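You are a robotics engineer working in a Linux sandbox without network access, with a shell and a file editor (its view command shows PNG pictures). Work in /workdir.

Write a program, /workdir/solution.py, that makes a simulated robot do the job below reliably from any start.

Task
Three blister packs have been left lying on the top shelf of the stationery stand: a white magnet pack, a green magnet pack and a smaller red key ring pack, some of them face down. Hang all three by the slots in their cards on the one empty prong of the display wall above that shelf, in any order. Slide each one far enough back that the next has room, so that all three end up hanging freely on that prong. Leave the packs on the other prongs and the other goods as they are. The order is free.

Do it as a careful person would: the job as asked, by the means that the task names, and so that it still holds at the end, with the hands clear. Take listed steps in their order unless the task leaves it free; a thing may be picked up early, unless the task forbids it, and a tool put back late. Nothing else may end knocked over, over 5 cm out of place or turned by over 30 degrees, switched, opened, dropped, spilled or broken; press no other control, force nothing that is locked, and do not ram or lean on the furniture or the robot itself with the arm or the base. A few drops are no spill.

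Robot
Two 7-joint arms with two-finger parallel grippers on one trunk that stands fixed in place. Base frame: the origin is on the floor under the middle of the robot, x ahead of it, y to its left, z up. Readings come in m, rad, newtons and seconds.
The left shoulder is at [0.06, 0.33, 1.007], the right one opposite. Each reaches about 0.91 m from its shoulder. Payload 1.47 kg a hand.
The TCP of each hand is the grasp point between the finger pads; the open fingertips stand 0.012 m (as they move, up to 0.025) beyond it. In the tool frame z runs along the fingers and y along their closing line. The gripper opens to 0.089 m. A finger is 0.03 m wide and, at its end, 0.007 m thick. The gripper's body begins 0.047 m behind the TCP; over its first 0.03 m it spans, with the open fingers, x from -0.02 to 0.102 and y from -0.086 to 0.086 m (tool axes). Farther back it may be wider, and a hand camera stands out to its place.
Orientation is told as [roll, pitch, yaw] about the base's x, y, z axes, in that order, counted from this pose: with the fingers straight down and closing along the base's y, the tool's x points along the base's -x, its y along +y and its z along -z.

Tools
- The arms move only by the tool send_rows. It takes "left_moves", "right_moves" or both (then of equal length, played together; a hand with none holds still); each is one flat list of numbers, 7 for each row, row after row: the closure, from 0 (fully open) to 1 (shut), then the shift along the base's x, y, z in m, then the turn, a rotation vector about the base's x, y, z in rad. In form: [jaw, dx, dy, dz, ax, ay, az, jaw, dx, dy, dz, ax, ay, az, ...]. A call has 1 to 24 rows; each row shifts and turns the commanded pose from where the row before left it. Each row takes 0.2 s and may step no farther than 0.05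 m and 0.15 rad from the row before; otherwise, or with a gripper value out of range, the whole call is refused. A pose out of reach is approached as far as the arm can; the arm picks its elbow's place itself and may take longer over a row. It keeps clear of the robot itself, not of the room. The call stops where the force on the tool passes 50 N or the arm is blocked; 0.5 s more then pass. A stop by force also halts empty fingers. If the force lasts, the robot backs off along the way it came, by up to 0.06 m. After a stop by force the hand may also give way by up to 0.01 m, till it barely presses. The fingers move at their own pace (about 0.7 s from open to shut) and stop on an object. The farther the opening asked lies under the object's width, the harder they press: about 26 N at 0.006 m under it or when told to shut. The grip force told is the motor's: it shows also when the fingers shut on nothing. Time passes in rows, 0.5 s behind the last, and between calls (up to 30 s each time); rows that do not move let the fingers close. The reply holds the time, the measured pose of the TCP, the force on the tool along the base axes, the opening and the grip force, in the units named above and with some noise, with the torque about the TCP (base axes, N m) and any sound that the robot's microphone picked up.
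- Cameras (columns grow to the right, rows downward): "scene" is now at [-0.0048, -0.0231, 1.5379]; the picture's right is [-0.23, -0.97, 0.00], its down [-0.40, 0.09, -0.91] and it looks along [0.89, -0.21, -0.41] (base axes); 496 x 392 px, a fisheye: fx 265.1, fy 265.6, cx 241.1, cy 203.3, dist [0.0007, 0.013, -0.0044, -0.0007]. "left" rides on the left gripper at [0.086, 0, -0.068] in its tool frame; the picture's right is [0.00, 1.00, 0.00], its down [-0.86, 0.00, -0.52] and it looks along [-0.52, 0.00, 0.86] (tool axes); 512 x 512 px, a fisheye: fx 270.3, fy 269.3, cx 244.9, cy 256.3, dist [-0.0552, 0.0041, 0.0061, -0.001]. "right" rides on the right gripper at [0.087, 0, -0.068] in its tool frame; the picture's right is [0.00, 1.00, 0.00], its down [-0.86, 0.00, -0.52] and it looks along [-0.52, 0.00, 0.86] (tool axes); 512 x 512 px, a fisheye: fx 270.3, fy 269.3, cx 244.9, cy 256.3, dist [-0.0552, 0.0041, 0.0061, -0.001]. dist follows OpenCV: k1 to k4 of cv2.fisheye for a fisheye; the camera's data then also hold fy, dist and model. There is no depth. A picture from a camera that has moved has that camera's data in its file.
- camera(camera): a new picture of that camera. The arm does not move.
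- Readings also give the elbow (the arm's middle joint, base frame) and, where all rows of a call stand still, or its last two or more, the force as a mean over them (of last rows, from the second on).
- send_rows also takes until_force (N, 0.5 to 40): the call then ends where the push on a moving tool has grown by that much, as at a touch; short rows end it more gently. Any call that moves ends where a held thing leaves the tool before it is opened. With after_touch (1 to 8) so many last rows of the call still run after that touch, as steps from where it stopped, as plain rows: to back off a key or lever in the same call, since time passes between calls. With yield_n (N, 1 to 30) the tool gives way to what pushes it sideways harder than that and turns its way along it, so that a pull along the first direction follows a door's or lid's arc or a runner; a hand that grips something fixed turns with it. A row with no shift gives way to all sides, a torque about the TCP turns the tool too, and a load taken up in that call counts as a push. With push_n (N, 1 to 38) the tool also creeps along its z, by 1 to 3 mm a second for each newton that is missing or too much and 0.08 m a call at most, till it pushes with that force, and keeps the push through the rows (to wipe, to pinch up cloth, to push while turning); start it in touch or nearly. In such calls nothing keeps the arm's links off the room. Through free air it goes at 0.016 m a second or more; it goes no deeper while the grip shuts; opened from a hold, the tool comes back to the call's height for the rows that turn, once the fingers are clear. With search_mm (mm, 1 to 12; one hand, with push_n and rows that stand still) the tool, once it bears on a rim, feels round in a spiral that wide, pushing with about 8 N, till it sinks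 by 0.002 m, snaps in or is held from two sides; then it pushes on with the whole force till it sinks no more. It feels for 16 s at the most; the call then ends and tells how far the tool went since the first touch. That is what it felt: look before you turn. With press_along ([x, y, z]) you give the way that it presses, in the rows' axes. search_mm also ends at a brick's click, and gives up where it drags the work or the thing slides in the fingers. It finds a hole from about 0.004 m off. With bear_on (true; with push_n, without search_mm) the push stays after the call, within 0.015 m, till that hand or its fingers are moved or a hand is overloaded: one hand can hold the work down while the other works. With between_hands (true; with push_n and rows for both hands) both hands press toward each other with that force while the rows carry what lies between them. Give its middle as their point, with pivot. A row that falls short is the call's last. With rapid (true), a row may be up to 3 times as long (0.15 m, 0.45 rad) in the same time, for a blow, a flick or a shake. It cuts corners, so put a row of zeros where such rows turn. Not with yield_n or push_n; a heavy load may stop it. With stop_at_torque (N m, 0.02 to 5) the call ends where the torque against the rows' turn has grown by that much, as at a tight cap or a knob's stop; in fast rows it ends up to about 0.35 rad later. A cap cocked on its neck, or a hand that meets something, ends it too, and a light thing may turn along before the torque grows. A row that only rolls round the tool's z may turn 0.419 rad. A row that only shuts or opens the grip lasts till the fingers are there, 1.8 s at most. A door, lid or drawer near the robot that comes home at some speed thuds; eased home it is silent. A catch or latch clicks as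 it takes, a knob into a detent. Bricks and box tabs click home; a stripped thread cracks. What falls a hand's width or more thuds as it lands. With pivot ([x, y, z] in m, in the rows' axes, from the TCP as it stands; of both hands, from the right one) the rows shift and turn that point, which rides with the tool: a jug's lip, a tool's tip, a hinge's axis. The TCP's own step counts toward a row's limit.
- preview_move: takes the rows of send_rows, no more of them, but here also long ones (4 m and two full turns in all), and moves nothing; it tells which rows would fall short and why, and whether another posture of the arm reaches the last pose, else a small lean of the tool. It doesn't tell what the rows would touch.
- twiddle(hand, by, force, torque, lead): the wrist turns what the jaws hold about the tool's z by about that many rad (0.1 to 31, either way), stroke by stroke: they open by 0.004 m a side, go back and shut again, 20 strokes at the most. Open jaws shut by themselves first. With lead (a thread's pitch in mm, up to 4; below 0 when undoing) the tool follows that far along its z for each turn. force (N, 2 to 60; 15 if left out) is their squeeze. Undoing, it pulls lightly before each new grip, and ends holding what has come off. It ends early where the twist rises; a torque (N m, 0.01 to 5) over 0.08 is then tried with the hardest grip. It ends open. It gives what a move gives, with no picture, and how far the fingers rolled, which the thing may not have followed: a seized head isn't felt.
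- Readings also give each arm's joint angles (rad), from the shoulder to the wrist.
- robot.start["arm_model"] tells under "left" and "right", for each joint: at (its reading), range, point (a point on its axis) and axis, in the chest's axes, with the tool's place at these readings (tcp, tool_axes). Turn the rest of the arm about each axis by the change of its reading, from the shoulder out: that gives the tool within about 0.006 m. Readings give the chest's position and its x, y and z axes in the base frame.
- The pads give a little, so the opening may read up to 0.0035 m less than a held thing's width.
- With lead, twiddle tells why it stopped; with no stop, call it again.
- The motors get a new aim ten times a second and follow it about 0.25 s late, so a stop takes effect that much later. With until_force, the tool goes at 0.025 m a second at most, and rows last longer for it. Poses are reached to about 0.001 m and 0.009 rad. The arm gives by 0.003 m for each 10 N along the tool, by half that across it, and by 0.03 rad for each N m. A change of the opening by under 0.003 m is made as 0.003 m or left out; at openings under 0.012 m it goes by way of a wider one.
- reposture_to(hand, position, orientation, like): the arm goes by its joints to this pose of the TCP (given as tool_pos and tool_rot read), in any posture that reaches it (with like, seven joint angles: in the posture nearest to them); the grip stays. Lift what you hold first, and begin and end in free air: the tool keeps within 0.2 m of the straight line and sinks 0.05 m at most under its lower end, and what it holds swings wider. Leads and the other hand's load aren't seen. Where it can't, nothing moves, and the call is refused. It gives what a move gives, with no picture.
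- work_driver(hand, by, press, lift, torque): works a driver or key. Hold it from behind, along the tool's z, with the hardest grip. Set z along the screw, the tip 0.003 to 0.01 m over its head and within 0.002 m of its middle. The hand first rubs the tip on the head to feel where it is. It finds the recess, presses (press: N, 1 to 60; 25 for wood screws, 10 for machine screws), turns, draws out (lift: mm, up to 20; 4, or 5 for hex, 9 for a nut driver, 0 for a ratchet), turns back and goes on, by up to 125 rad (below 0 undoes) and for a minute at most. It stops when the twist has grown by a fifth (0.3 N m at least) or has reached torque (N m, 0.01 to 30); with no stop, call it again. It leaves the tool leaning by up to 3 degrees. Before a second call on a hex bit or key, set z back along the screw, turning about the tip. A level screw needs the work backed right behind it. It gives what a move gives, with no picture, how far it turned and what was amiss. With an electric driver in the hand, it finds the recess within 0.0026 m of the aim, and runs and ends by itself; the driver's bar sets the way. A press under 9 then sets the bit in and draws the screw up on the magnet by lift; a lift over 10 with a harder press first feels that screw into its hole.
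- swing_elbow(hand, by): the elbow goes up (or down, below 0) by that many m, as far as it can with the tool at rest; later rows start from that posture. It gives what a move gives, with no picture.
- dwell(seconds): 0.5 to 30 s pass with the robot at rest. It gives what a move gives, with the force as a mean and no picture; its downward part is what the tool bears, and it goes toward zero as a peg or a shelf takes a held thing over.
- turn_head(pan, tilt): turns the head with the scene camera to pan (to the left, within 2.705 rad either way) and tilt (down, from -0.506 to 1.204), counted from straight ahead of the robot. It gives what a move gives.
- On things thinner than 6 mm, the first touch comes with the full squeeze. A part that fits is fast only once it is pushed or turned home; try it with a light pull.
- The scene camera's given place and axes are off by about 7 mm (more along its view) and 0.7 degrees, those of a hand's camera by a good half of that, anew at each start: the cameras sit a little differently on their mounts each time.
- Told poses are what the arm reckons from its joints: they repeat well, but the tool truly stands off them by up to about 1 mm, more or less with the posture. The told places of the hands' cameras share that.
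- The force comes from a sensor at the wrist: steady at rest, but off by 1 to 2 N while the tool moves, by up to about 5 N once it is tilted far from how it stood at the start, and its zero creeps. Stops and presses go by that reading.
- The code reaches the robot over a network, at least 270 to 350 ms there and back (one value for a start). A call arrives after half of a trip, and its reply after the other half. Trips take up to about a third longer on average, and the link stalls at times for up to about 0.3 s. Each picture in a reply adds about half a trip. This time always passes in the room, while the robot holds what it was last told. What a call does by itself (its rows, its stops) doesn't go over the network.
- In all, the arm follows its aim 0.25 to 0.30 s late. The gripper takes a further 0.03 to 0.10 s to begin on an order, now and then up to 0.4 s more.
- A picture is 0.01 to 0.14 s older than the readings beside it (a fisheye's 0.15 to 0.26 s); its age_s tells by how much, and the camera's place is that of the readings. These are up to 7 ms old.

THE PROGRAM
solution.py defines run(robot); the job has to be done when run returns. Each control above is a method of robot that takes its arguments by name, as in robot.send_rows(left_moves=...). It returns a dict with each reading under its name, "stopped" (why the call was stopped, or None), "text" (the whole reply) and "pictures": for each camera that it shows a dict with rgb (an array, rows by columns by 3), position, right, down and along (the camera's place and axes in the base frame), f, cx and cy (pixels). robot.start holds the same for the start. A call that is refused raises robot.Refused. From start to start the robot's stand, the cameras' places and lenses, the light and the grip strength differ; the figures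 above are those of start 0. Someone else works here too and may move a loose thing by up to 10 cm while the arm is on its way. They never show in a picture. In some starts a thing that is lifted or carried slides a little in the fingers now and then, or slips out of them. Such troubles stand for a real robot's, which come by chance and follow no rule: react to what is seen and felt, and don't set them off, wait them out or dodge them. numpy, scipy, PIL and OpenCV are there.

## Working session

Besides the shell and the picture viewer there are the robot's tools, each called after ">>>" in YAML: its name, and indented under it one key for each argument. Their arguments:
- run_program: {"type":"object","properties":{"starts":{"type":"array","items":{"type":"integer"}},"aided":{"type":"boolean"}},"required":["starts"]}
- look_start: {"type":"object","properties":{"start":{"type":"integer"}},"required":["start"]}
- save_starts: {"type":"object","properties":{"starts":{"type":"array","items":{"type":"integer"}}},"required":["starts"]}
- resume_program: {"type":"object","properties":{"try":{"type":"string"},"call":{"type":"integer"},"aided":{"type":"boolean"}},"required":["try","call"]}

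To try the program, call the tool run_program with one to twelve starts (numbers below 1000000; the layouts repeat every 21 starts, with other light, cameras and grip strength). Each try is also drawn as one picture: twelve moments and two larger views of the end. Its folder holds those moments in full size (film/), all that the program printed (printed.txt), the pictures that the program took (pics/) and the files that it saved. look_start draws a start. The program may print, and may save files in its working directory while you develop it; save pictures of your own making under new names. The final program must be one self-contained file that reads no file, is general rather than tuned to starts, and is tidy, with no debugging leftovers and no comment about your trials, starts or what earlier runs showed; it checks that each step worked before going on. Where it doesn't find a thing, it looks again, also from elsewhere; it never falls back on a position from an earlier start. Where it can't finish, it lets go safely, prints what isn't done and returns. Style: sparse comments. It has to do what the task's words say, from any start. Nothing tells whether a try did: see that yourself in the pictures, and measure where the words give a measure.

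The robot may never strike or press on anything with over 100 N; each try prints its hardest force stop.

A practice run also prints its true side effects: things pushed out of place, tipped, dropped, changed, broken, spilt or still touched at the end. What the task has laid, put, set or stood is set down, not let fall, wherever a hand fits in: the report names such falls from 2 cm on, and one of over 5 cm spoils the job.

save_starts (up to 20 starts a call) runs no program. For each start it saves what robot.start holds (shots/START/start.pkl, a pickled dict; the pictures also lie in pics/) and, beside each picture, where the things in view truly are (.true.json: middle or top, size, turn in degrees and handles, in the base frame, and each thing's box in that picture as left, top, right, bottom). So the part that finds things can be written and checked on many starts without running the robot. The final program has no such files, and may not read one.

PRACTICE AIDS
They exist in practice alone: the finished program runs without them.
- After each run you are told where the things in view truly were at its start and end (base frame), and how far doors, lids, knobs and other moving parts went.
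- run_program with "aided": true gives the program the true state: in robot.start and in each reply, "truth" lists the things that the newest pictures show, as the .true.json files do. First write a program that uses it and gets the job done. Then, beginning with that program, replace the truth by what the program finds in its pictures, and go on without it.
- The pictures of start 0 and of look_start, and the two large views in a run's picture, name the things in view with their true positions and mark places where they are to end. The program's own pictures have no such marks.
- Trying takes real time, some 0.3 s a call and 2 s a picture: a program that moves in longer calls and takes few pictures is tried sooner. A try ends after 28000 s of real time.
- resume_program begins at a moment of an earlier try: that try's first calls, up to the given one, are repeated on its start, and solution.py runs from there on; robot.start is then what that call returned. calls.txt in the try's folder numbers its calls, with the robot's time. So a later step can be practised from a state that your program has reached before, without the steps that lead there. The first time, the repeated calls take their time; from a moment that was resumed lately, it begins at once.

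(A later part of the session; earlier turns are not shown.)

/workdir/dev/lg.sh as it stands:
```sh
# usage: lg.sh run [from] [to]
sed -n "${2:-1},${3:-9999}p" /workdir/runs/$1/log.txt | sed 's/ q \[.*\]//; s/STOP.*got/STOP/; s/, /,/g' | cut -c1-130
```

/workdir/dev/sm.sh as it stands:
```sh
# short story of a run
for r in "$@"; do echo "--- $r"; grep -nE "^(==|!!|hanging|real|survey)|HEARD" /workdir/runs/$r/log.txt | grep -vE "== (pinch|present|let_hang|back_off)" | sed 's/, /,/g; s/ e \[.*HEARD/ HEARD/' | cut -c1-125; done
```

>>> run_program:
  starts: [0,1,2,3,4,5,6,7,8,11]

```text
start 0: the program ran to its end; ended at 473 s after 238 calls; force stops 0; side effects: none; picture: runs/019_start0/film.png
truly, at the start (base frame, m): magnet pack middle [0.56, 0.23, 0.785], turned 180.0 degrees; empty shop hook top [0.67, 0.0, 1.24], turned -90.0 degrees; magnet pack middle [0.53, -0.108, 0.785], turned 180.0 degrees; key ring pack middle [0.53, -0.268, 0.785], turned 180.0 degrees; twine pack middle [0.649, 0.162, 1.402], turned -90.0 degrees; padlock pack middle [0.649, 0.0, 1.402], turned -90.0 degrees; eraser pack middle [0.649, -0.163, 1.402], turned -90.0 degrees; binder clip pack middle [0.649, 0.162, 1.162], turned -90.0 degrees; padlock pack middle [0.679, 0.0, 1.402], turned -90.0 degrees; key tag pack middle [0.649, -0.163, 1.162], turned -90.0 degrees; binder clip pack middle [0.679, 0.162, 1.162], turned -90.0 degrees; twine pack middle [0.648, -0.325, 1.402], turned -90.0 degrees; eraser pack middle [0.649, 0.325, 1.402], turned -90.0 degrees; binder clip pack middle [0.648, -0.325, 1.162], turned -90.0 degrees; key tag pack middle [0.649, 0.325, 1.162], turned -90.0 degrees
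truly, at the end (base frame, m): magnet pack middle [0.633, -0.002, 1.162], turned -90.0 degrees; empty shop hook top [0.67, 0.0, 1.24], turned -90.0 degrees; magnet pack middle [0.69, -0.001, 1.162], turned -90.0 degrees; key ring pack middle [0.665, 0.0, 1.192], turned -90.0 degrees; key tag pack middle [0.649, 0.325, 1.162], turned -90.0 degrees; binder clip pack middle [0.648, -0.325, 1.162], turned -90.0 degrees; sticky notes middle [0.474, -0.396, 0.805], turned -87.0 degrees; sticky notes middle [0.475, 0.363, 0.795], turned -93.0 degrees; sticky notes middle [0.474, 0.267, 0.805], turned -86.0 degrees; sticky notes middle [0.474, -0.396, 0.795], turned -87.0 degrees; sticky notes middle [0.475, 0.363, 0.785], turned -93.0 degrees; sticky notes middle [0.474, 0.267, 0.795], turned -86.0 degrees; magnet pack middle [0.649, 0.487, 1.162], turned -90.0 degrees; sticky notes middle [0.474, -0.396, 0.785], turned -87.0 degrees; sticky notes middle [0.475, 0.459, 0.795], turned -93.0 degrees; magnet pack middle [0.648, -0.488, 1.162], turned -90.0 degrees
Setback: injected drop
Setback: the green magnet pack is not seen hanging
Setback: injected drop
Setback: right arm: stopped in row 5 (right hand): the held thing left the tool; the commanded pose is now the measured one
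The green magnet pack hangs on the prong.
Not done: the white magnet pack is not hung.
The red key ring pack hangs on the prong.

start 1: the program ran to its end; ended at 550 s after 277 calls; force stops 0; side effects: none; picture: runs/019_start1/film.png
truly, at the start (base frame, m): magnet pack middle [0.56, 0.28, 0.785], turned 180.0 degrees; empty shop hook top [0.67, 0.05, 1.24], turned -90.0 degrees; magnet pack middle [0.53, -0.058, 0.785], turned 180.0 degrees; key ring pack middle [0.53, -0.218, 0.785], turned 180.0 degrees; eraser pack middle [0.649, -0.113, 1.402], turned -90.0 degrees; padlock pack middle [0.649, 0.05, 1.402], turned -90.0 degrees; key tag pack middle [0.649, -0.113, 1.162], turned -90.0 degrees; twine pack middle [0.648, -0.275, 1.402], turned -90.0 degrees; binder clip pack middle [0.649, 0.212, 1.162], turned -90.0 degrees; binder clip pack middle [0.648, -0.275, 1.162], turned -90.0 degrees; binder clip pack middle [0.679, 0.212, 1.162], turned -90.0 degrees; binder clip pack middle [0.678, -0.275, 1.162], turned -90.0 degrees; eraser pack middle [0.649, 0.375, 1.402], turned -90.0 degrees
truly, at the end (base frame, m): magnet pack middle [0.641, 0.05, 1.162], turned -90.0 degrees; empty shop hook top [0.67, 0.05, 1.24], turned -90.0 degrees; magnet pack middle [0.689, 0.05, 1.162], turned -90.0 degrees; key ring pack middle [0.667, 0.05, 1.192], turned -90.0 degrees; sticky notes middle [0.474, -0.346, 0.805], turned -87.0 degrees; key tag pack middle [0.649, 0.375, 1.162], turned -90.0 degrees; sticky notes middle [0.474, 0.317, 0.805], turned -86.0 degrees; magnet pack middle [0.648, -0.438, 1.162], turned -90.0 degrees; binder clip pack middle [0.648, -0.275, 1.162], turned -90.0 degrees; sticky notes middle [0.474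, -0.346, 0.795], turned -87.0 degrees; sticky notes middle [0.474, 0.317, 0.795], turned -86.0 degrees; sticky notes middle [0.475, 0.413, 0.795], turned -93.0 degrees; sticky notes middle [0.474, -0.346, 0.785], turned -87.0 degrees; sticky notes middle [0.474, 0.317, 0.785], turned -86.0 degrees; sticky notes middle [0.475, 0.413, 0.785], turned -93.0 degrees; binder clip pack middle [0.649, 0.212, 1.162], turned -90.0 degrees
Setback: injected drop
Setback: the red key ring pack is not seen hanging
Setback: injected drop
Setback: the white magnet pack is not seen hanging
The green magnet pack hangs on the prong.
The white magnet pack hangs on the prong.
The red key ring pack hangs on the prong.

start 2: the program ran to its end; ended at 487 s after 253 calls; force stops 0; side effects: none; picture: runs/019_start2/film.png
truly, at the start (base frame, m): magnet pack middle [0.61, 0.23, 0.785], turned 180.0 degrees; empty shop hook top [0.72, 0.0, 1.24], turned -90.0 degrees; magnet pack middle [0.58, -0.108, 0.785], turned 180.0 degrees; key ring pack middle [0.58, -0.268, 0.785], turned 180.0 degrees; padlock pack middle [0.699, 0.0, 1.402], turned -90.0 degrees; eraser pack middle [0.699, -0.163, 1.402], turned -90.0 degrees; binder clip pack middle [0.699, 0.162, 1.162], turned -90.0 degrees; key tag pack middle [0.699, -0.163, 1.162], turned -90.0 degrees
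truly, at the end (base frame, m): magnet pack middle [0.695, -0.001, 1.162], turned -90.0 degrees; empty shop hook top [0.72, 0.0, 1.24], turned -90.0 degrees; magnet pack middle [0.742, -0.001, 1.162], turned -90.0 degrees; key ring pack middle [0.719, 0.0, 1.192], turned -90.0 degrees; sticky notes middle [0.524, -0.396, 0.805], turned -87.0 degrees; sticky notes middle [0.525, 0.363, 0.795], turned -93.0 degrees; sticky notes middle [0.524, -0.396, 0.795], turned -87.0 degrees; sticky notes middle [0.524, 0.267, 0.805], turned -86.0 degrees; sticky notes middle [0.525, 0.363, 0.785], turned -93.0 degrees; sticky notes middle [0.524, -0.396, 0.785], turned -87.0 degrees; sticky notes middle [0.524, 0.267, 0.795], turned -86.0 degrees; sticky notes middle [0.525, 0.459, 0.795], turned -93.0 degrees; binder clip pack middle [0.698, -0.325, 1.162], turned -90.0 degrees; key tag pack middle [0.699, 0.325, 1.162], turned -90.0 degrees; sticky notes middle [0.524, 0.267, 0.785], turned -86.0 degrees; sticky notes middle [0.525, 0.459, 0.785], turned -93.0 degrees
Setback: the green magnet pack is not where it should be
Setback: injected drop
Setback: injected drop
Setback: the white magnet pack is not seen hanging
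The green magnet pack hangs on the prong.
The white magnet pack hangs on the prong.
The red key ring pack hangs on the prong.

start 3: the program ran to its end; ended at 471 s after 246 calls; force stops 0; side effects: none; picture: runs/019_start3/film.png
truly, at the start (base frame, m): magnet pack middle [0.56, 0.231, 0.785], turned -180.0 degrees; empty shop hook top [0.67, 0.0, 1.24], turned -90.0 degrees; magnet pack middle [0.53, -0.108, 0.785], turned -180.0 degrees; key ring pack middle [0.53, -0.268, 0.785], turned -180.0 degrees; twine pack middle [0.649, 0.162, 1.402], turned -90.0 degrees; padlock pack middle [0.649, 0.0, 1.402], turned -90.0 degrees; eraser pack middle [0.649, -0.162, 1.402], turned -90.0 degrees; binder clip pack middle [0.649, 0.162, 1.162], turned -90.0 degrees; key tag pack middle [0.649, -0.162, 1.162], turned -90.0 degrees; binder clip pack middle [0.679, 0.162, 1.162], turned -90.0 degrees; twine pack middle [0.649, -0.325, 1.402], turned -90.0 degrees; eraser pack middle [0.649, 0.325, 1.402], turned -90.0 degrees; binder clip pack middle [0.649, -0.325, 1.162], turned -90.0 degrees; key tag pack middle [0.649, 0.325, 1.162], turned -90.0 degrees
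truly, at the end (base frame, m): magnet pack middle [0.691, 0.0, 1.162], turned -89.0 degrees; empty shop hook top [0.67, 0.0, 1.24], turned -90.0 degrees; magnet pack middle [0.714, -0.003, 1.162], turned -89.0 degrees; key ring pack middle [0.703, -0.003, 1.192], turned -89.0 degrees; sticky notes middle [0.474, -0.396, 0.805], turned -87.0 degrees; key tag pack middle [0.649, 0.325, 1.162], turned -90.0 degrees; sticky notes middle [0.475, 0.363, 0.795], turned -93.0 degrees; binder clip pack middle [0.649, -0.325, 1.162], turned -90.0 degrees; sticky notes middle [0.474, 0.267, 0.805], turned -86.0 degrees; sticky notes middle [0.474, -0.396, 0.795], turned -87.0 degrees; sticky notes middle [0.475, 0.363, 0.785], turned -93.0 degrees; sticky notes middle [0.474, 0.267, 0.795], turned -86.0 degrees; sticky notes middle [0.474, -0.396, 0.785], turned -87.0 degrees; sticky notes middle [0.474, 0.459, 0.795], turned -93.0 degrees; magnet pack middle [0.649, 0.488, 1.162], turned -90.0 degrees; sticky notes middle [0.474, 0.267, 0.785], turned -86.0 degrees
Setback: right arm: stopped in row 17 (right hand): the held thing left the tool; the commanded pose is now the measured one
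Setback: the green magnet pack is not seen hanging
Setback: injected drop
Setback: right arm: stopped in row 6 (right hand): the held thing left the tool; the commanded pose is now the measured one
Setback: injected drop
Setback: right arm: stopped in row 4 (right hand): the held thing left the tool; the commanded pose is now the measured one
Not done: the green magnet pack is not hung.
The white magnet pack hangs on the prong.
Not done: the red key ring pack is not hung.

start 4: the program ran to its end; ended at 475 s after 251 calls; force stops 0; side effects: none; picture: runs/019_start4/film.png
truly, at the start (base frame, m): magnet pack middle [0.56, 0.28, 0.785], turned 180.0 degrees; empty shop hook top [0.67, 0.05, 1.24], turned -90.0 degrees; magnet pack middle [0.53, -0.058, 0.785], turned 180.0 degrees; key ring pack middle [0.53, -0.218, 0.785], turned 180.0 degrees; eraser pack middle [0.649, -0.113, 1.402], turned -90.0 degrees; padlock pack middle [0.649, 0.05, 1.402], turned -90.0 degrees; twine pack middle [0.649, 0.212, 1.402], turned -90.0 degrees; key tag pack middle [0.649, -0.113, 1.162], turned -90.0 degrees; twine pack middle [0.648, -0.275, 1.402], turned -90.0 degrees; binder clip pack middle [0.649, 0.212, 1.162], turned -90.0 degrees; padlock pack middle [0.679, 0.05, 1.402], turned -90.0 degrees; binder clip pack middle [0.648, -0.275, 1.162], turned -90.0 degrees; binder clip pack middle [0.679, 0.212, 1.162], turned -90.0 degrees; eraser pack middle [0.649, 0.375, 1.402], turned -90.0 degrees; binder clip pack middle [0.678, -0.275, 1.162], turned -90.0 degrees
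truly, at the end (base frame, m): magnet pack middle [0.656, 0.051, 1.162], turned -91.0 degrees; empty shop hook top [0.67, 0.05, 1.24], turned -90.0 degrees; magnet pack middle [0.684, 0.05, 1.162], turned -91.0 degrees; key ring pack middle [0.668, 0.049, 1.192], turned -91.0 degrees; key tag pack middle [0.649, 0.375, 1.162], turned -90.0 degrees; sticky notes middle [0.474, -0.346, 0.805], turned -87.0 degrees; sticky notes middle [0.474, 0.317, 0.805], turned -86.0 degrees; sticky notes middle [0.474, -0.346, 0.795], turned -87.0 degrees; magnet pack middle [0.648, -0.438, 1.162], turned -90.0 degrees; binder clip pack middle [0.648, -0.275, 1.162], turned -90.0 degrees; sticky notes middle [0.474, 0.317, 0.795], turned -86.0 degrees; sticky notes middle [0.475, 0.413, 0.795], turned -93.0 degrees; sticky notes middle [0.474, -0.346, 0.785], turned -87.0 degrees; sticky notes middle [0.474, 0.317, 0.785], turned -86.0 degrees; sticky notes middle [0.475, 0.413, 0.785], turned -93.0 degrees; binder clip pack middle [0.649, 0.212, 1.162], turned -90.0 degrees
Setback: injected drop
Setback: the green magnet pack is not seen hanging
Setback: injected drop
Setback: right arm: stopped in row 5 (right hand): the held thing left the tool; the commanded pose is now the measured one
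The green magnet pack hangs on the prong.
The white magnet pack hangs on the prong.
Not done: the red key ring pack is not hung.

start 5: the program ran to its end; ended at 646 s after 308 calls; force stops 0; side effects: none; picture: runs/019_start5/film.png
truly, at the start (base frame, m): magnet pack middle [0.61, 0.23, 0.785], turned 180.0 degrees; empty shop hook top [0.72, 0.0, 1.24], turned -90.0 degrees; magnet pack middle [0.58, -0.108, 0.785], turned 180.0 degrees; key ring pack middle [0.58, -0.268, 0.785], turned 180.0 degrees; twine pack middle [0.699, 0.162, 1.402], turned -90.0 degrees; eraser pack middle [0.699, -0.163, 1.402], turned -90.0 degrees; padlock pack middle [0.699, 0.0, 1.402], turned -90.0 degrees; binder clip pack middle [0.699, 0.162, 1.162], turned -90.0 degrees; key tag pack middle [0.699, -0.163, 1.162], turned -90.0 degrees
truly, at the end (base frame, m): magnet pack middle [0.715, 0.001, 1.162], turned -90.0 degrees; empty shop hook top [0.72, 0.0, 1.24], turned -90.0 degrees; magnet pack middle [0.741, 0.0, 1.162], turned -90.0 degrees; key ring pack middle [0.693, 0.0, 1.192], turned -90.0 degrees; sticky notes middle [0.524, -0.396, 0.805], turned -87.0 degrees; sticky notes middle [0.525, 0.363, 0.795], turned -93.0 degrees; sticky notes middle [0.524, -0.396, 0.795], turned -87.0 degrees; sticky notes middle [0.524, 0.267, 0.805], turned -86.0 degrees; sticky notes middle [0.525, 0.363, 0.785], turned -93.0 degrees; sticky notes middle [0.524, -0.396, 0.785], turned -87.0 degrees; sticky notes middle [0.524, 0.267, 0.795], turned -86.0 degrees; sticky notes middle [0.525, 0.459, 0.795], turned -93.0 degrees; binder clip pack middle [0.698, -0.325, 1.162], turned -90.0 degrees; key tag pack middle [0.699, 0.325, 1.162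], turned -90.0 degrees; sticky notes middle [0.524, 0.267, 0.785], turned -86.0 degrees; sticky notes middle [0.525, 0.459, 0.785], turned -93.0 degrees
Setback: injected failure
Setback: the green magnet pack is not seen hanging
Setback: the red key ring pack is not where it should be
Setback: injected failure
Setback: the white magnet pack is not seen hanging
Setback: injected failure
Setback: the red key ring pack is not seen hanging
The green magnet pack hangs on the prong.
The white magnet pack hangs on the prong.
The red key ring pack hangs on the prong.

start 6: the program ran to its end; ended at 492 s after 248 calls; force stops 0; side effects: none; picture: runs/019_start6/film.png
truly, at the start (base frame, m): magnet pack middle [0.56, 0.28, 0.785], turned 180.0 degrees; empty shop hook top [0.67, 0.05, 1.24], turned -90.0 degrees; magnet pack middle [0.53, -0.058, 0.785], turned 180.0 degrees; key ring pack middle [0.53, -0.218, 0.785], turned 180.0 degrees; eraser pack middle [0.649, -0.113, 1.402], turned -90.0 degrees; padlock pack middle [0.649, 0.05, 1.402], turned -90.0 degrees; key tag pack middle [0.649, -0.113, 1.162], turned -90.0 degrees; binder clip pack middle [0.649, 0.212, 1.162], turned -90.0 degrees; twine pack middle [0.648, -0.275, 1.402], turned -90.0 degrees; binder clip pack middle [0.648, -0.275, 1.162], turned -90.0 degrees; binder clip pack middle [0.679, 0.212, 1.162], turned -90.0 degrees; binder clip pack middle [0.678, -0.275, 1.162], turned -90.0 degrees; eraser pack middle [0.649, 0.375, 1.402], turned -90.0 degrees
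truly, at the end (base frame, m): magnet pack middle [0.537, -0.04, 0.825], turned 88.0 degrees; empty shop hook top [0.67, 0.05, 1.24], turned -90.0 degrees; magnet pack middle [0.691, 0.049, 1.162], turned -90.0 degrees; key ring pack middle [0.669, 0.049, 1.192], turned -90.0 degrees; sticky notes middle [0.474, -0.346, 0.805], turned -87.0 degrees; key tag pack middle [0.649, 0.375, 1.162], turned -90.0 degrees; sticky notes middle [0.474, 0.317, 0.805], turned -86.0 degrees; magnet pack middle [0.648, -0.438, 1.162], turned -90.0 degrees; sticky notes middle [0.474, -0.346, 0.795], turned -87.0 degrees; binder clip pack middle [0.648, -0.275, 1.162], turned -90.0 degrees; sticky notes middle [0.474, 0.317, 0.795], turned -86.0 degrees; sticky notes middle [0.475, 0.413, 0.795], turned -93.0 degrees; sticky notes middle [0.474, -0.346, 0.785], turned -87.0 degrees; sticky notes middle [0.474, 0.317, 0.785], turned -86.0 degrees; sticky notes middle [0.475, 0.413, 0.785], turned -93.0 degrees; binder clip pack middle [0.649, 0.212, 1.162], turned -90.0 degrees
Setback: the red key ring pack is not where it should be
Setback: injected drop
Setback: the red key ring pack is not seen hanging
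Setback: injected drop
Setback: the white magnet pack is not seen hanging
The green magnet pack hangs on the prong.
Not done: the white magnet pack is not hung.
The red key ring pack hangs on the prong.

start 7: the program ran to its end; ended at 467 s after 242 calls; force stops 0; side effects: none; picture: runs/019_start7/film.png
truly, at the start (base frame, m): magnet pack middle [0.61, 0.23, 0.785], turned 180.0 degrees; empty shop hook top [0.72, 0.0, 1.24], turned -90.0 degrees; magnet pack middle [0.58, -0.108, 0.785], turned 180.0 degrees; key ring pack middle [0.58, -0.268, 0.785], turned 180.0 degrees; twine pack middle [0.699, 0.162, 1.402], turned -90.0 degrees; eraser pack middle [0.699, -0.163, 1.402], turned -90.0 degrees; padlock pack middle [0.699, 0.0, 1.402], turned -90.0 degrees; key tag pack middle [0.699, -0.163, 1.162], turned -90.0 degrees; binder clip pack middle [0.699, 0.162, 1.162], turned -90.0 degrees
truly, at the end (base frame, m): magnet pack middle [0.712, -0.002, 1.162], turned -88.0 degrees; empty shop hook top [0.72, 0.0, 1.24], turned -90.0 degrees; magnet pack middle [0.747, 0.001, 1.162], turned -92.0 degrees; sticky notes middle [0.524, -0.396, 0.805], turned -87.0 degrees; sticky notes middle [0.525, 0.363, 0.795], turned -93.0 degrees; sticky notes middle [0.524, -0.396, 0.795], turned -87.0 degrees; sticky notes middle [0.524, 0.267, 0.805], turned -86.0 degrees; sticky notes middle [0.525, 0.363, 0.785], turned -93.0 degrees; sticky notes middle [0.524, -0.396, 0.785], turned -87.0 degrees; sticky notes middle [0.524, 0.267, 0.795], turned -86.0 degrees; sticky notes middle [0.525, 0.459, 0.795], turned -93.0 degrees; key tag pack middle [0.699, 0.325, 1.162], turned -90.0 degrees; binder clip pack middle [0.698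, -0.325, 1.162], turned -90.0 degrees; sticky notes middle [0.524, 0.267, 0.785], turned -86.0 degrees; sticky notes middle [0.525, 0.459, 0.785], turned -93.0 degrees; magnet pack middle [0.699, 0.487, 1.162], turned -90.0 degrees
Setback: injected drop
Setback: the green magnet pack is not seen hanging
Setback: injected drop
Setback: the white magnet pack is not seen hanging
The green magnet pack hangs on the prong.
Not done: the white magnet pack is not hung.
The red key ring pack hangs on the prong.

start 8: the program ran to its end; ended at 464 s after 252 calls; force stops 0; side effects: none; picture: runs/019_start8/film.png
truly, at the start (base frame, m): magnet pack middle [0.56, 0.28, 0.785], turned 180.0 degrees; empty shop hook top [0.67, 0.05, 1.24], turned -90.0 degrees; magnet pack middle [0.53, -0.058, 0.785], turned 180.0 degrees; key ring pack middle [0.53, -0.218, 0.785], turned 180.0 degrees; eraser pack middle [0.649, -0.113, 1.402], turned -90.0 degrees; twine pack middle [0.649, 0.212, 1.402], turned -90.0 degrees; key tag pack middle [0.649, -0.113, 1.162], turned -90.0 degrees; padlock pack middle [0.649, 0.05, 1.402], turned -90.0 degrees; twine pack middle [0.648, -0.275, 1.402], turned -90.0 degrees; binder clip pack middle [0.649, 0.212, 1.162], turned -90.0 degrees; padlock pack middle [0.679, 0.05, 1.402], turned -90.0 degrees; binder clip pack middle [0.648, -0.275, 1.162], turned -90.0 degrees; binder clip pack middle [0.679, 0.212, 1.162], turned -90.0 degrees; eraser pack middle [0.649, 0.375, 1.402], turned -90.0 degrees; binder clip pack middle [0.678, -0.275, 1.162], turned -90.0 degrees
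truly, at the end (base frame, m): magnet pack middle [0.655, 0.053, 1.162], turned -92.0 degrees; empty shop hook top [0.67, 0.05, 1.24], turned -90.0 degrees; magnet pack middle [0.69, 0.049, 1.162], turned -91.0 degrees; sticky notes middle [0.474, -0.346, 0.805], turned -87.0 degrees; key tag pack middle [0.649, 0.375, 1.162], turned -90.0 degrees; sticky notes middle [0.474, 0.317, 0.805], turned -86.0 degrees; sticky notes middle [0.474, -0.346, 0.795], turned -87.0 degrees; magnet pack middle [0.648, -0.438, 1.162], turned -90.0 degrees; sticky notes middle [0.474, 0.317, 0.795], turned -86.0 degrees; binder clip pack middle [0.648, -0.275, 1.162], turned -90.0 degrees; sticky notes middle [0.475, 0.413, 0.795], turned -93.0 degrees; sticky notes middle [0.474, -0.346, 0.785], turned -87.0 degrees; sticky notes middle [0.474, 0.317, 0.785], turned -86.0 degrees; sticky notes middle [0.475, 0.413, 0.785], turned -93.0 degrees; binder clip pack middle [0.649, 0.212, 1.162], turned -90.0 degrees; sticky notes middle [0.475, 0.509, 0.795], turned -93.0 degrees
Setback: injected drop
Setback: the red key ring pack is not seen hanging
Setback: injected drop
Setback: right arm: stopped in row 5 (right hand): the held thing left the tool; the commanded pose is now the measured one
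The green magnet pack hangs on the prong.
Not done: the white magnet pack is not hung.
The red key ring pack hangs on the prong.

start 11: the program ran to its end; ended at 533 s after 287 calls; force stops 0; side effects: none; picture: runs/019_start11/film.png
truly, at the start (base frame, m): magnet pack middle [0.61, 0.23, 0.785], turned 180.0 degrees; empty shop hook top [0.72, 0.0, 1.24], turned -90.0 degrees; magnet pack middle [0.58, -0.108, 0.785], turned 180.0 degrees; key ring pack middle [0.58, -0.268, 0.785], turned 180.0 degrees; padlock pack middle [0.699, 0.0, 1.402], turned -90.0 degrees; eraser pack middle [0.699, -0.163, 1.402], turned -90.0 degrees; binder clip pack middle [0.699, 0.162, 1.162], turned -90.0 degrees; key tag pack middle [0.699, -0.163, 1.162], turned -90.0 degrees
truly, at the end (base frame, m): magnet pack middle [0.689, 0.0, 1.162], turned -90.0 degrees; empty shop hook top [0.72, 0.0, 1.24], turned -90.0 degrees; magnet pack middle [0.738, 0.001, 1.162], turned -90.0 degrees; key ring pack middle [0.715, 0.0, 1.192], turned -90.0 degrees; sticky notes middle [0.524, -0.396, 0.805], turned -87.0 degrees; sticky notes middle [0.524, -0.396, 0.795], turned -87.0 degrees; sticky notes middle [0.525, 0.363, 0.795], turned -93.0 degrees; sticky notes middle [0.524, 0.267, 0.805], turned -86.0 degrees; sticky notes middle [0.524, -0.396, 0.785], turned -87.0 degrees; sticky notes middle [0.525, 0.363, 0.785], turned -93.0 degrees; sticky notes middle [0.524, 0.267, 0.795], turned -86.0 degrees; sticky notes middle [0.525, 0.459, 0.795], turned -93.0 degrees; binder clip pack middle [0.698, -0.325, 1.162], turned -90.0 degrees; key tag pack middle [0.699, 0.325, 1.162], turned -90.0 degrees; sticky notes middle [0.524, 0.267,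 0.785], turned -86.0 degrees; sticky notes middle [0.525, 0.459, 0.785], turned -93.0 degrees
Setback: injected drop
Setback: the green magnet pack is not seen hanging
Setback: injected drop
Setback: the red key ring pack is not seen hanging
The green magnet pack hangs on the prong.
The white magnet pack hangs on the prong.
The red key ring pack hangs on the prong.
```

```bash
cd /workdir/dev; for s in 0 3 4 7 8 2; do sh sm.sh 019_start$s | grep -vE "survey|== slide|== hang|== thread|real" | cut -c1-100; done; n=$(grep -n 'INJECT bar' ../runs/019_start0/log.txt | cut -d: -f1); sh lg.sh 019_start0 $n $((n+22)) | grep -v "^   l"
```

```text
--- 019_start0
1:== inject [('standoff','green'),('bar','white')]
85:== INJECT standoff
90:== lay_down
97:hanging green None
101:!! hang Trouble('the green magnet pack is not seen hanging')
156:hanging green 75.9
238:hanging red 52.7
304:== INJECT bar
308:!! thread Trouble('injected drop')
310:== lay_down
311:!! follow Trouble('right arm: stopped in row 5 (right hand): the held thing left the tool; the c
--- 019_start3
1:== inject [('bar','green'),('bar','red')]
83:!! follow Trouble('right arm: stopped in row 17 (right hand): the held thing left the tool; the c
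87:hanging green None
91:!! hang Trouble('the green magnet pack is not seen hanging')
162:== INJECT bar
166:!! thread Trouble('injected drop')
168:== lay_down
169:!! follow Trouble('right arm: stopped in row 6 (right hand): the held thing left the tool; the c
238:== INJECT bar
242:!! thread Trouble('injected drop')
244:== lay_down
245:!! follow Trouble('right arm: stopped in row 4 (right hand): the held thing left the tool; the c
324:hanging white 73.8
--- 019_start4
1:== inject [('roll','green'),('tip','red')]
80:== INJECT roll
84:   r 101.6  [464.7,-48.4,940.4] HEARD : thud
90:hanging green None
94:!! hang Trouble('the green magnet pack is not seen hanging')
174:hanging green 69.2
242:== INJECT tip
246:!! thread Trouble('injected drop')
248:== lay_down
249:!! follow Trouble('right arm: stopped in row 5 (right hand): the held thing left the tool; the c
328:hanging white 40.4
--- 019_start7
1:== inject [('entry','white'),('entry','green')]
93:== INJECT entry
97:!! thread Trouble('injected drop')
99:== lay_down
106:hanging green None
110:!! hang Trouble('the green magnet pack is not seen hanging')
165:hanging green 74.7
247:hanging red 50.9
311:== INJECT entry
315:!! thread Trouble('injected drop')
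321:hanging white None
325:!! hang Trouble('the white magnet pack is not seen hanging')
--- 019_start8
1:== inject [('tip','white'),('roll','red')]
108:hanging green 74.8
162:== INJECT roll
166:   r 205.8  [464.0,-49.8,941.1] HEARD : thud
172:hanging red None
176:!! hang Trouble('the red key ring pack is not seen hanging')
255:hanging red 51.4
320:== INJECT tip
324:!! thread Trouble('injected drop')
326:== lay_down
327:!! follow Trouble('right arm: stopped in row 5 (right hand): the held thing left the tool; the c
--- 019_start2
1:== inject [('tip','green'),('standoff','white')]
50:!! slide Trouble('the green magnet pack is not where it should be')
129:== INJECT tip
133:!! thread Trouble('injected drop')
139:hanging green 49.3
140:== push_back 0.076
149:hanging green 75.8
231:hanging red 53.3
287:== INJECT standoff
292:== lay_down
299:hanging white None
303:!! hang Trouble('the white magnet pack is not seen hanging')
354:hanging white 28.7
== INJECT bar
   r 405.0  [546.7,2.2,1115.7] e [-0.0,0.3,0.0] [-1.0,2.0,1.0] F [-1.0,-2.1,-1.8] w 0.06 
   r 406.0  [546.7,2.2,1115.7] e [-0.0,0.3,0.0] [-1.0,2.0,1.0] F [-1.0,-2.0,-1.9] w 0.06 
   r 407.7  [546.7,2.2,1115.6] e [-0.0,0.3,-0.1] [-1.0,2.0,1.0] F [-0.9,-2.0,-1.8] w 0.0029 
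!! thread Trouble('injected drop')
== back_off
== lay_down
!! follow Trouble('right arm: stopped in row 5 (right hand): the held thing left the tool; the commanded pose is now the measured 
   r 411.4  [349.5,2.1,920.2] e [-0.7,0.0,0.0] [-1.0,-5.0,-0.0] F [-0.2,-1.0,-0.9] w 0.0 
   r 417.0  [340.4,-159.7,1000.3] e [0.2,0.3,0.1] [-2.0,-4.0,1.0] F [-0.1,-0.1,-0.7] w 0.0 
  view 54 left
   r 421.1  [488.3,-146.6,1074.1] e [0.0,-0.1,-0.0] [-3.0,-0.0,1.0] F [-0.4,0.1,-0.3] w 0.0 
  view 55 right
  view 56 left
   r 431.4  [487.2,-286.7,1074.3] e [-1.1,-0.2,0.2] [-2.0,-2.0,1.0] F [0.0,-0.2,-0.2] w 0.0 
  view 57 right
  view 58 left
   r 441.2  [548.6,-146.9,1074.6] e [0.3,-0.4,0.5] [-4.0,-2.0,1.0] F [-0.3,-0.1,-0.3] w 0.0 
  view 59 right
```

```bash
cd /workdir/dev; n=$(grep -n 'hanging green 69' ../runs/019_start4/log.txt | cut -d: -f1); sh lg.sh 019_start4 $((n-26)) $n | grep -vE "^   l|^  view|^track"; sh sm.sh 019_start4 019_start1 019_start6 019_start11 019_start3| grep -A3 '!! hang' | grep survey; n=$(grep -n 'INJECT laydown' ../runs/019_start5/log.txt | head -1| cut -d: -f1); sh lg.sh 019_start5 $n $((n+24)) | grep -vE "^   l|^  view|^track"
```

```text
   r 174.6  [372.9,-40.5,805.9] e [-0.1,-0.7,0.4] [-5.0,-0.0,-4.0] F [2.8,-0.9,2.6] w 0.0028 
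   r 176.8  [464.6,-40.4,941.1] e [0.2,-0.6,0.6] [2.0,-2.0,5.0] F [2.8,-0.7,2.8] w 0.0028 
   r 179.8  [480.8,51.5,1182.6] e [-0.1,0.1,1.3] [2.0,-0.0,1.0] F [2.6,0.8,3.3] w 0.0028 
== thread 0.076
held [-0.7,-0.9,144.8] ang 0.1 slot-tip [-13.5,-0.0,20.5] shelf 780.5
   r 182.1  [492.5,50.5,1173.3] e [-0.3,-0.2,0.7] [5.0,2.0,-5.0] F [2.2,0.5,3.2] w 0.0028 
held [-0.9,-1.2,144.6] ang 0.0 slot-tip [-2.0,-0.8,11.1] shelf 780.5
   r 184.1  [495.7,50.5,1163.8] e [-0.4,-0.1,0.3] [2.0,2.0,-4.0] F [2.9,0.4,3.3] w 0.0028 
   r 188.8  [548.6,50.6,1116.7] e [-0.8,0.1,0.6] [4.0,-1.0,-1.0] F [2.1,1.8,3.0] w 0.0028 
   r 192.4  [615.3,51.0,1116.7] e [-0.1,0.4,0.6] [-4.0,1.0,-2.0] F [2.0,2.1,2.7] w 0.0028 
   r 194.1 STOP [614.8,51.0,1112.9] e [0.0,0.0,0.0] [0.0,0.0,0.0] F [1.9,2.0,3.2] w 0.0028 
held [-0.4,-1.5,145.2] ang 0.1 slot-tip [75.3,0.0,-3.9] shelf 780.5
== let_hang
   r 195.9  [614.8,51.1,1112.9] e [-0.0,0.1,0.0] [0.0,2.0,-0.0] F [2.1,2.1,2.9] w 0.02 
   r 200.6  [654.9,50.6,1052.2] e [-0.2,-0.4,0.4] [-0.0,0.0,-0.0] F [2.1,1.9,2.7] w 0.02 
== back_off
   r 201.9  [655.0,50.6,1052.1] e [-0.1,-0.4,0.3] [-0.0,0.0,-0.0] F [2.4,2.0,3.1] w 0.0248 
   r 203.3  [604.5,49.9,1056.1] e [-0.6,-1.1,-0.7] [2.0,2.0,2.0] F [2.6,0.9,2.2] w 0.0248 
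   r 205.2  [419.5,49.8,1069.8] e [0.1,-1.2,-0.1] [4.0,1.0,5.0] F [2.6,0.2,3.1] w 0.0248 
hanging green 69.2
99:survey green pos[600.4,1.0,785.5] yaw-0.1 tilt1.1 up1 sup1.00
100:survey white pos[562.1,209.4,783.9] yaw-89.8 tilt0.3 up1 sup0.93
101:survey red pos[530.8,-175.1,785.6] yaw90.1 tilt0.6 up0 sup1.00
201:survey white pos[563.1,208.3,785.8] yaw-90.3 tilt0.6 up1 sup1.00
202:survey red pos[483.7,31.2,785.7] yaw0.4 tilt0.9 up1 sup1.00
319:survey white pos[585.6,-30.2,785.1] yaw0.5 tilt1.4 up1 sup0.98
209:survey white pos[563.9,207.2,784.9] yaw-90.0 tilt0.6 up1 sup0.97
210:survey red pos[482.6,29.5,785.9] yaw0.2 tilt0.1 up1 sup1.00
98:survey green pos[637.0,-53.7,787.6] yaw0.6 tilt1.3 up0 sup0.97
99:survey white pos[613.4,157.2,783.7] yaw-90.5 tilt0.7 up1 sup0.98
100:survey red pos[582.3,-227.0,786.7] yaw90.2 tilt0.5 up0 sup1.00
246:survey white pos[613.4,157.1,783.4] yaw-90.5 tilt1.0 up1 sup0.98
247:survey red pos[557.0,-51.9,787.9] yaw-2.8 tilt0.8 up0 sup1.00
96:survey green pos[622.0,-47.9,784.6] yaw8.6 tilt0.3 up1 sup1.00
97:survey white pos[558.6,162.0,782.8] yaw-90.0 tilt0.5 up1 sup0.97
98:survey red pos[533.3,-219.8,785.0] yaw90.7 tilt0.3 up0 sup1.00
== INJECT laydown
== back_off
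== lay_down
   r 113.7  [513.8,-0.6,941.1] e [0.5,-0.6,0.7] [2.0,-0.0,1.0] F [0.9,0.6,0.2] w 0.0028 
   r 116.2  [423.7,1.2,810.1] e [0.3,0.8,1.2] [2.0,-0.0,3.0] F [0.7,0.9,-0.1] w 0.0028 
   r 120.0 STOP [424.7,0.6,784.2] e [0.0,0.0,0.0] [0.0,0.0,0.0] F [1.7,0.4,0.7] w 0.0028 
   r 121.4  [424.7,0.6,784.2] e [-0.0,0.0,0.0] [0.0,-0.0,0.0] F [1.5,0.5,0.2] w 0.0248 
   r 123.1  [367.8,0.1,787.6] e [-0.5,-0.4,0.4] [1.0,-2.0,3.0] F [0.6,0.5,0.4] w 0.0248 
hanging green None
   r 126.5  [397.4,1.5,919.7] e [-0.9,0.9,-0.7] [1.0,4.0,1.0] F [1.0,0.9,0.3] w 0.0248 
   r 131.7  [388.8,-159.3,1000.5] e [0.4,0.7,0.1] [-2.0,-2.0,-3.0] F [0.4,0.3,-0.1] w 0.0248 
!! hang Trouble('the green magnet pack is not seen hanging')
   r 136.0  [540.8,-145.8,1072.9] e [0.4,0.7,-1.0] [-2.0,0.0,-1.0] F [-0.1,0.3,-0.1] w 0.0248 
survey green pos[569.8,0.9,785.3] yaw0.8 tilt1.1 up1 sup1.00
survey white pos[611.4,156.4,784.4] yaw-89.8 tilt0.4 up1 sup0.93
survey red pos[578.5,-223.4,788.1] yaw90.5 tilt0.9 up0 sup1.00
plan green 0.0
plan white 67.23
plan red 1.68
== hang green pos[569.8,0.9,785.3] yaw0.8 tilt1.1 up1 sup1.00
```

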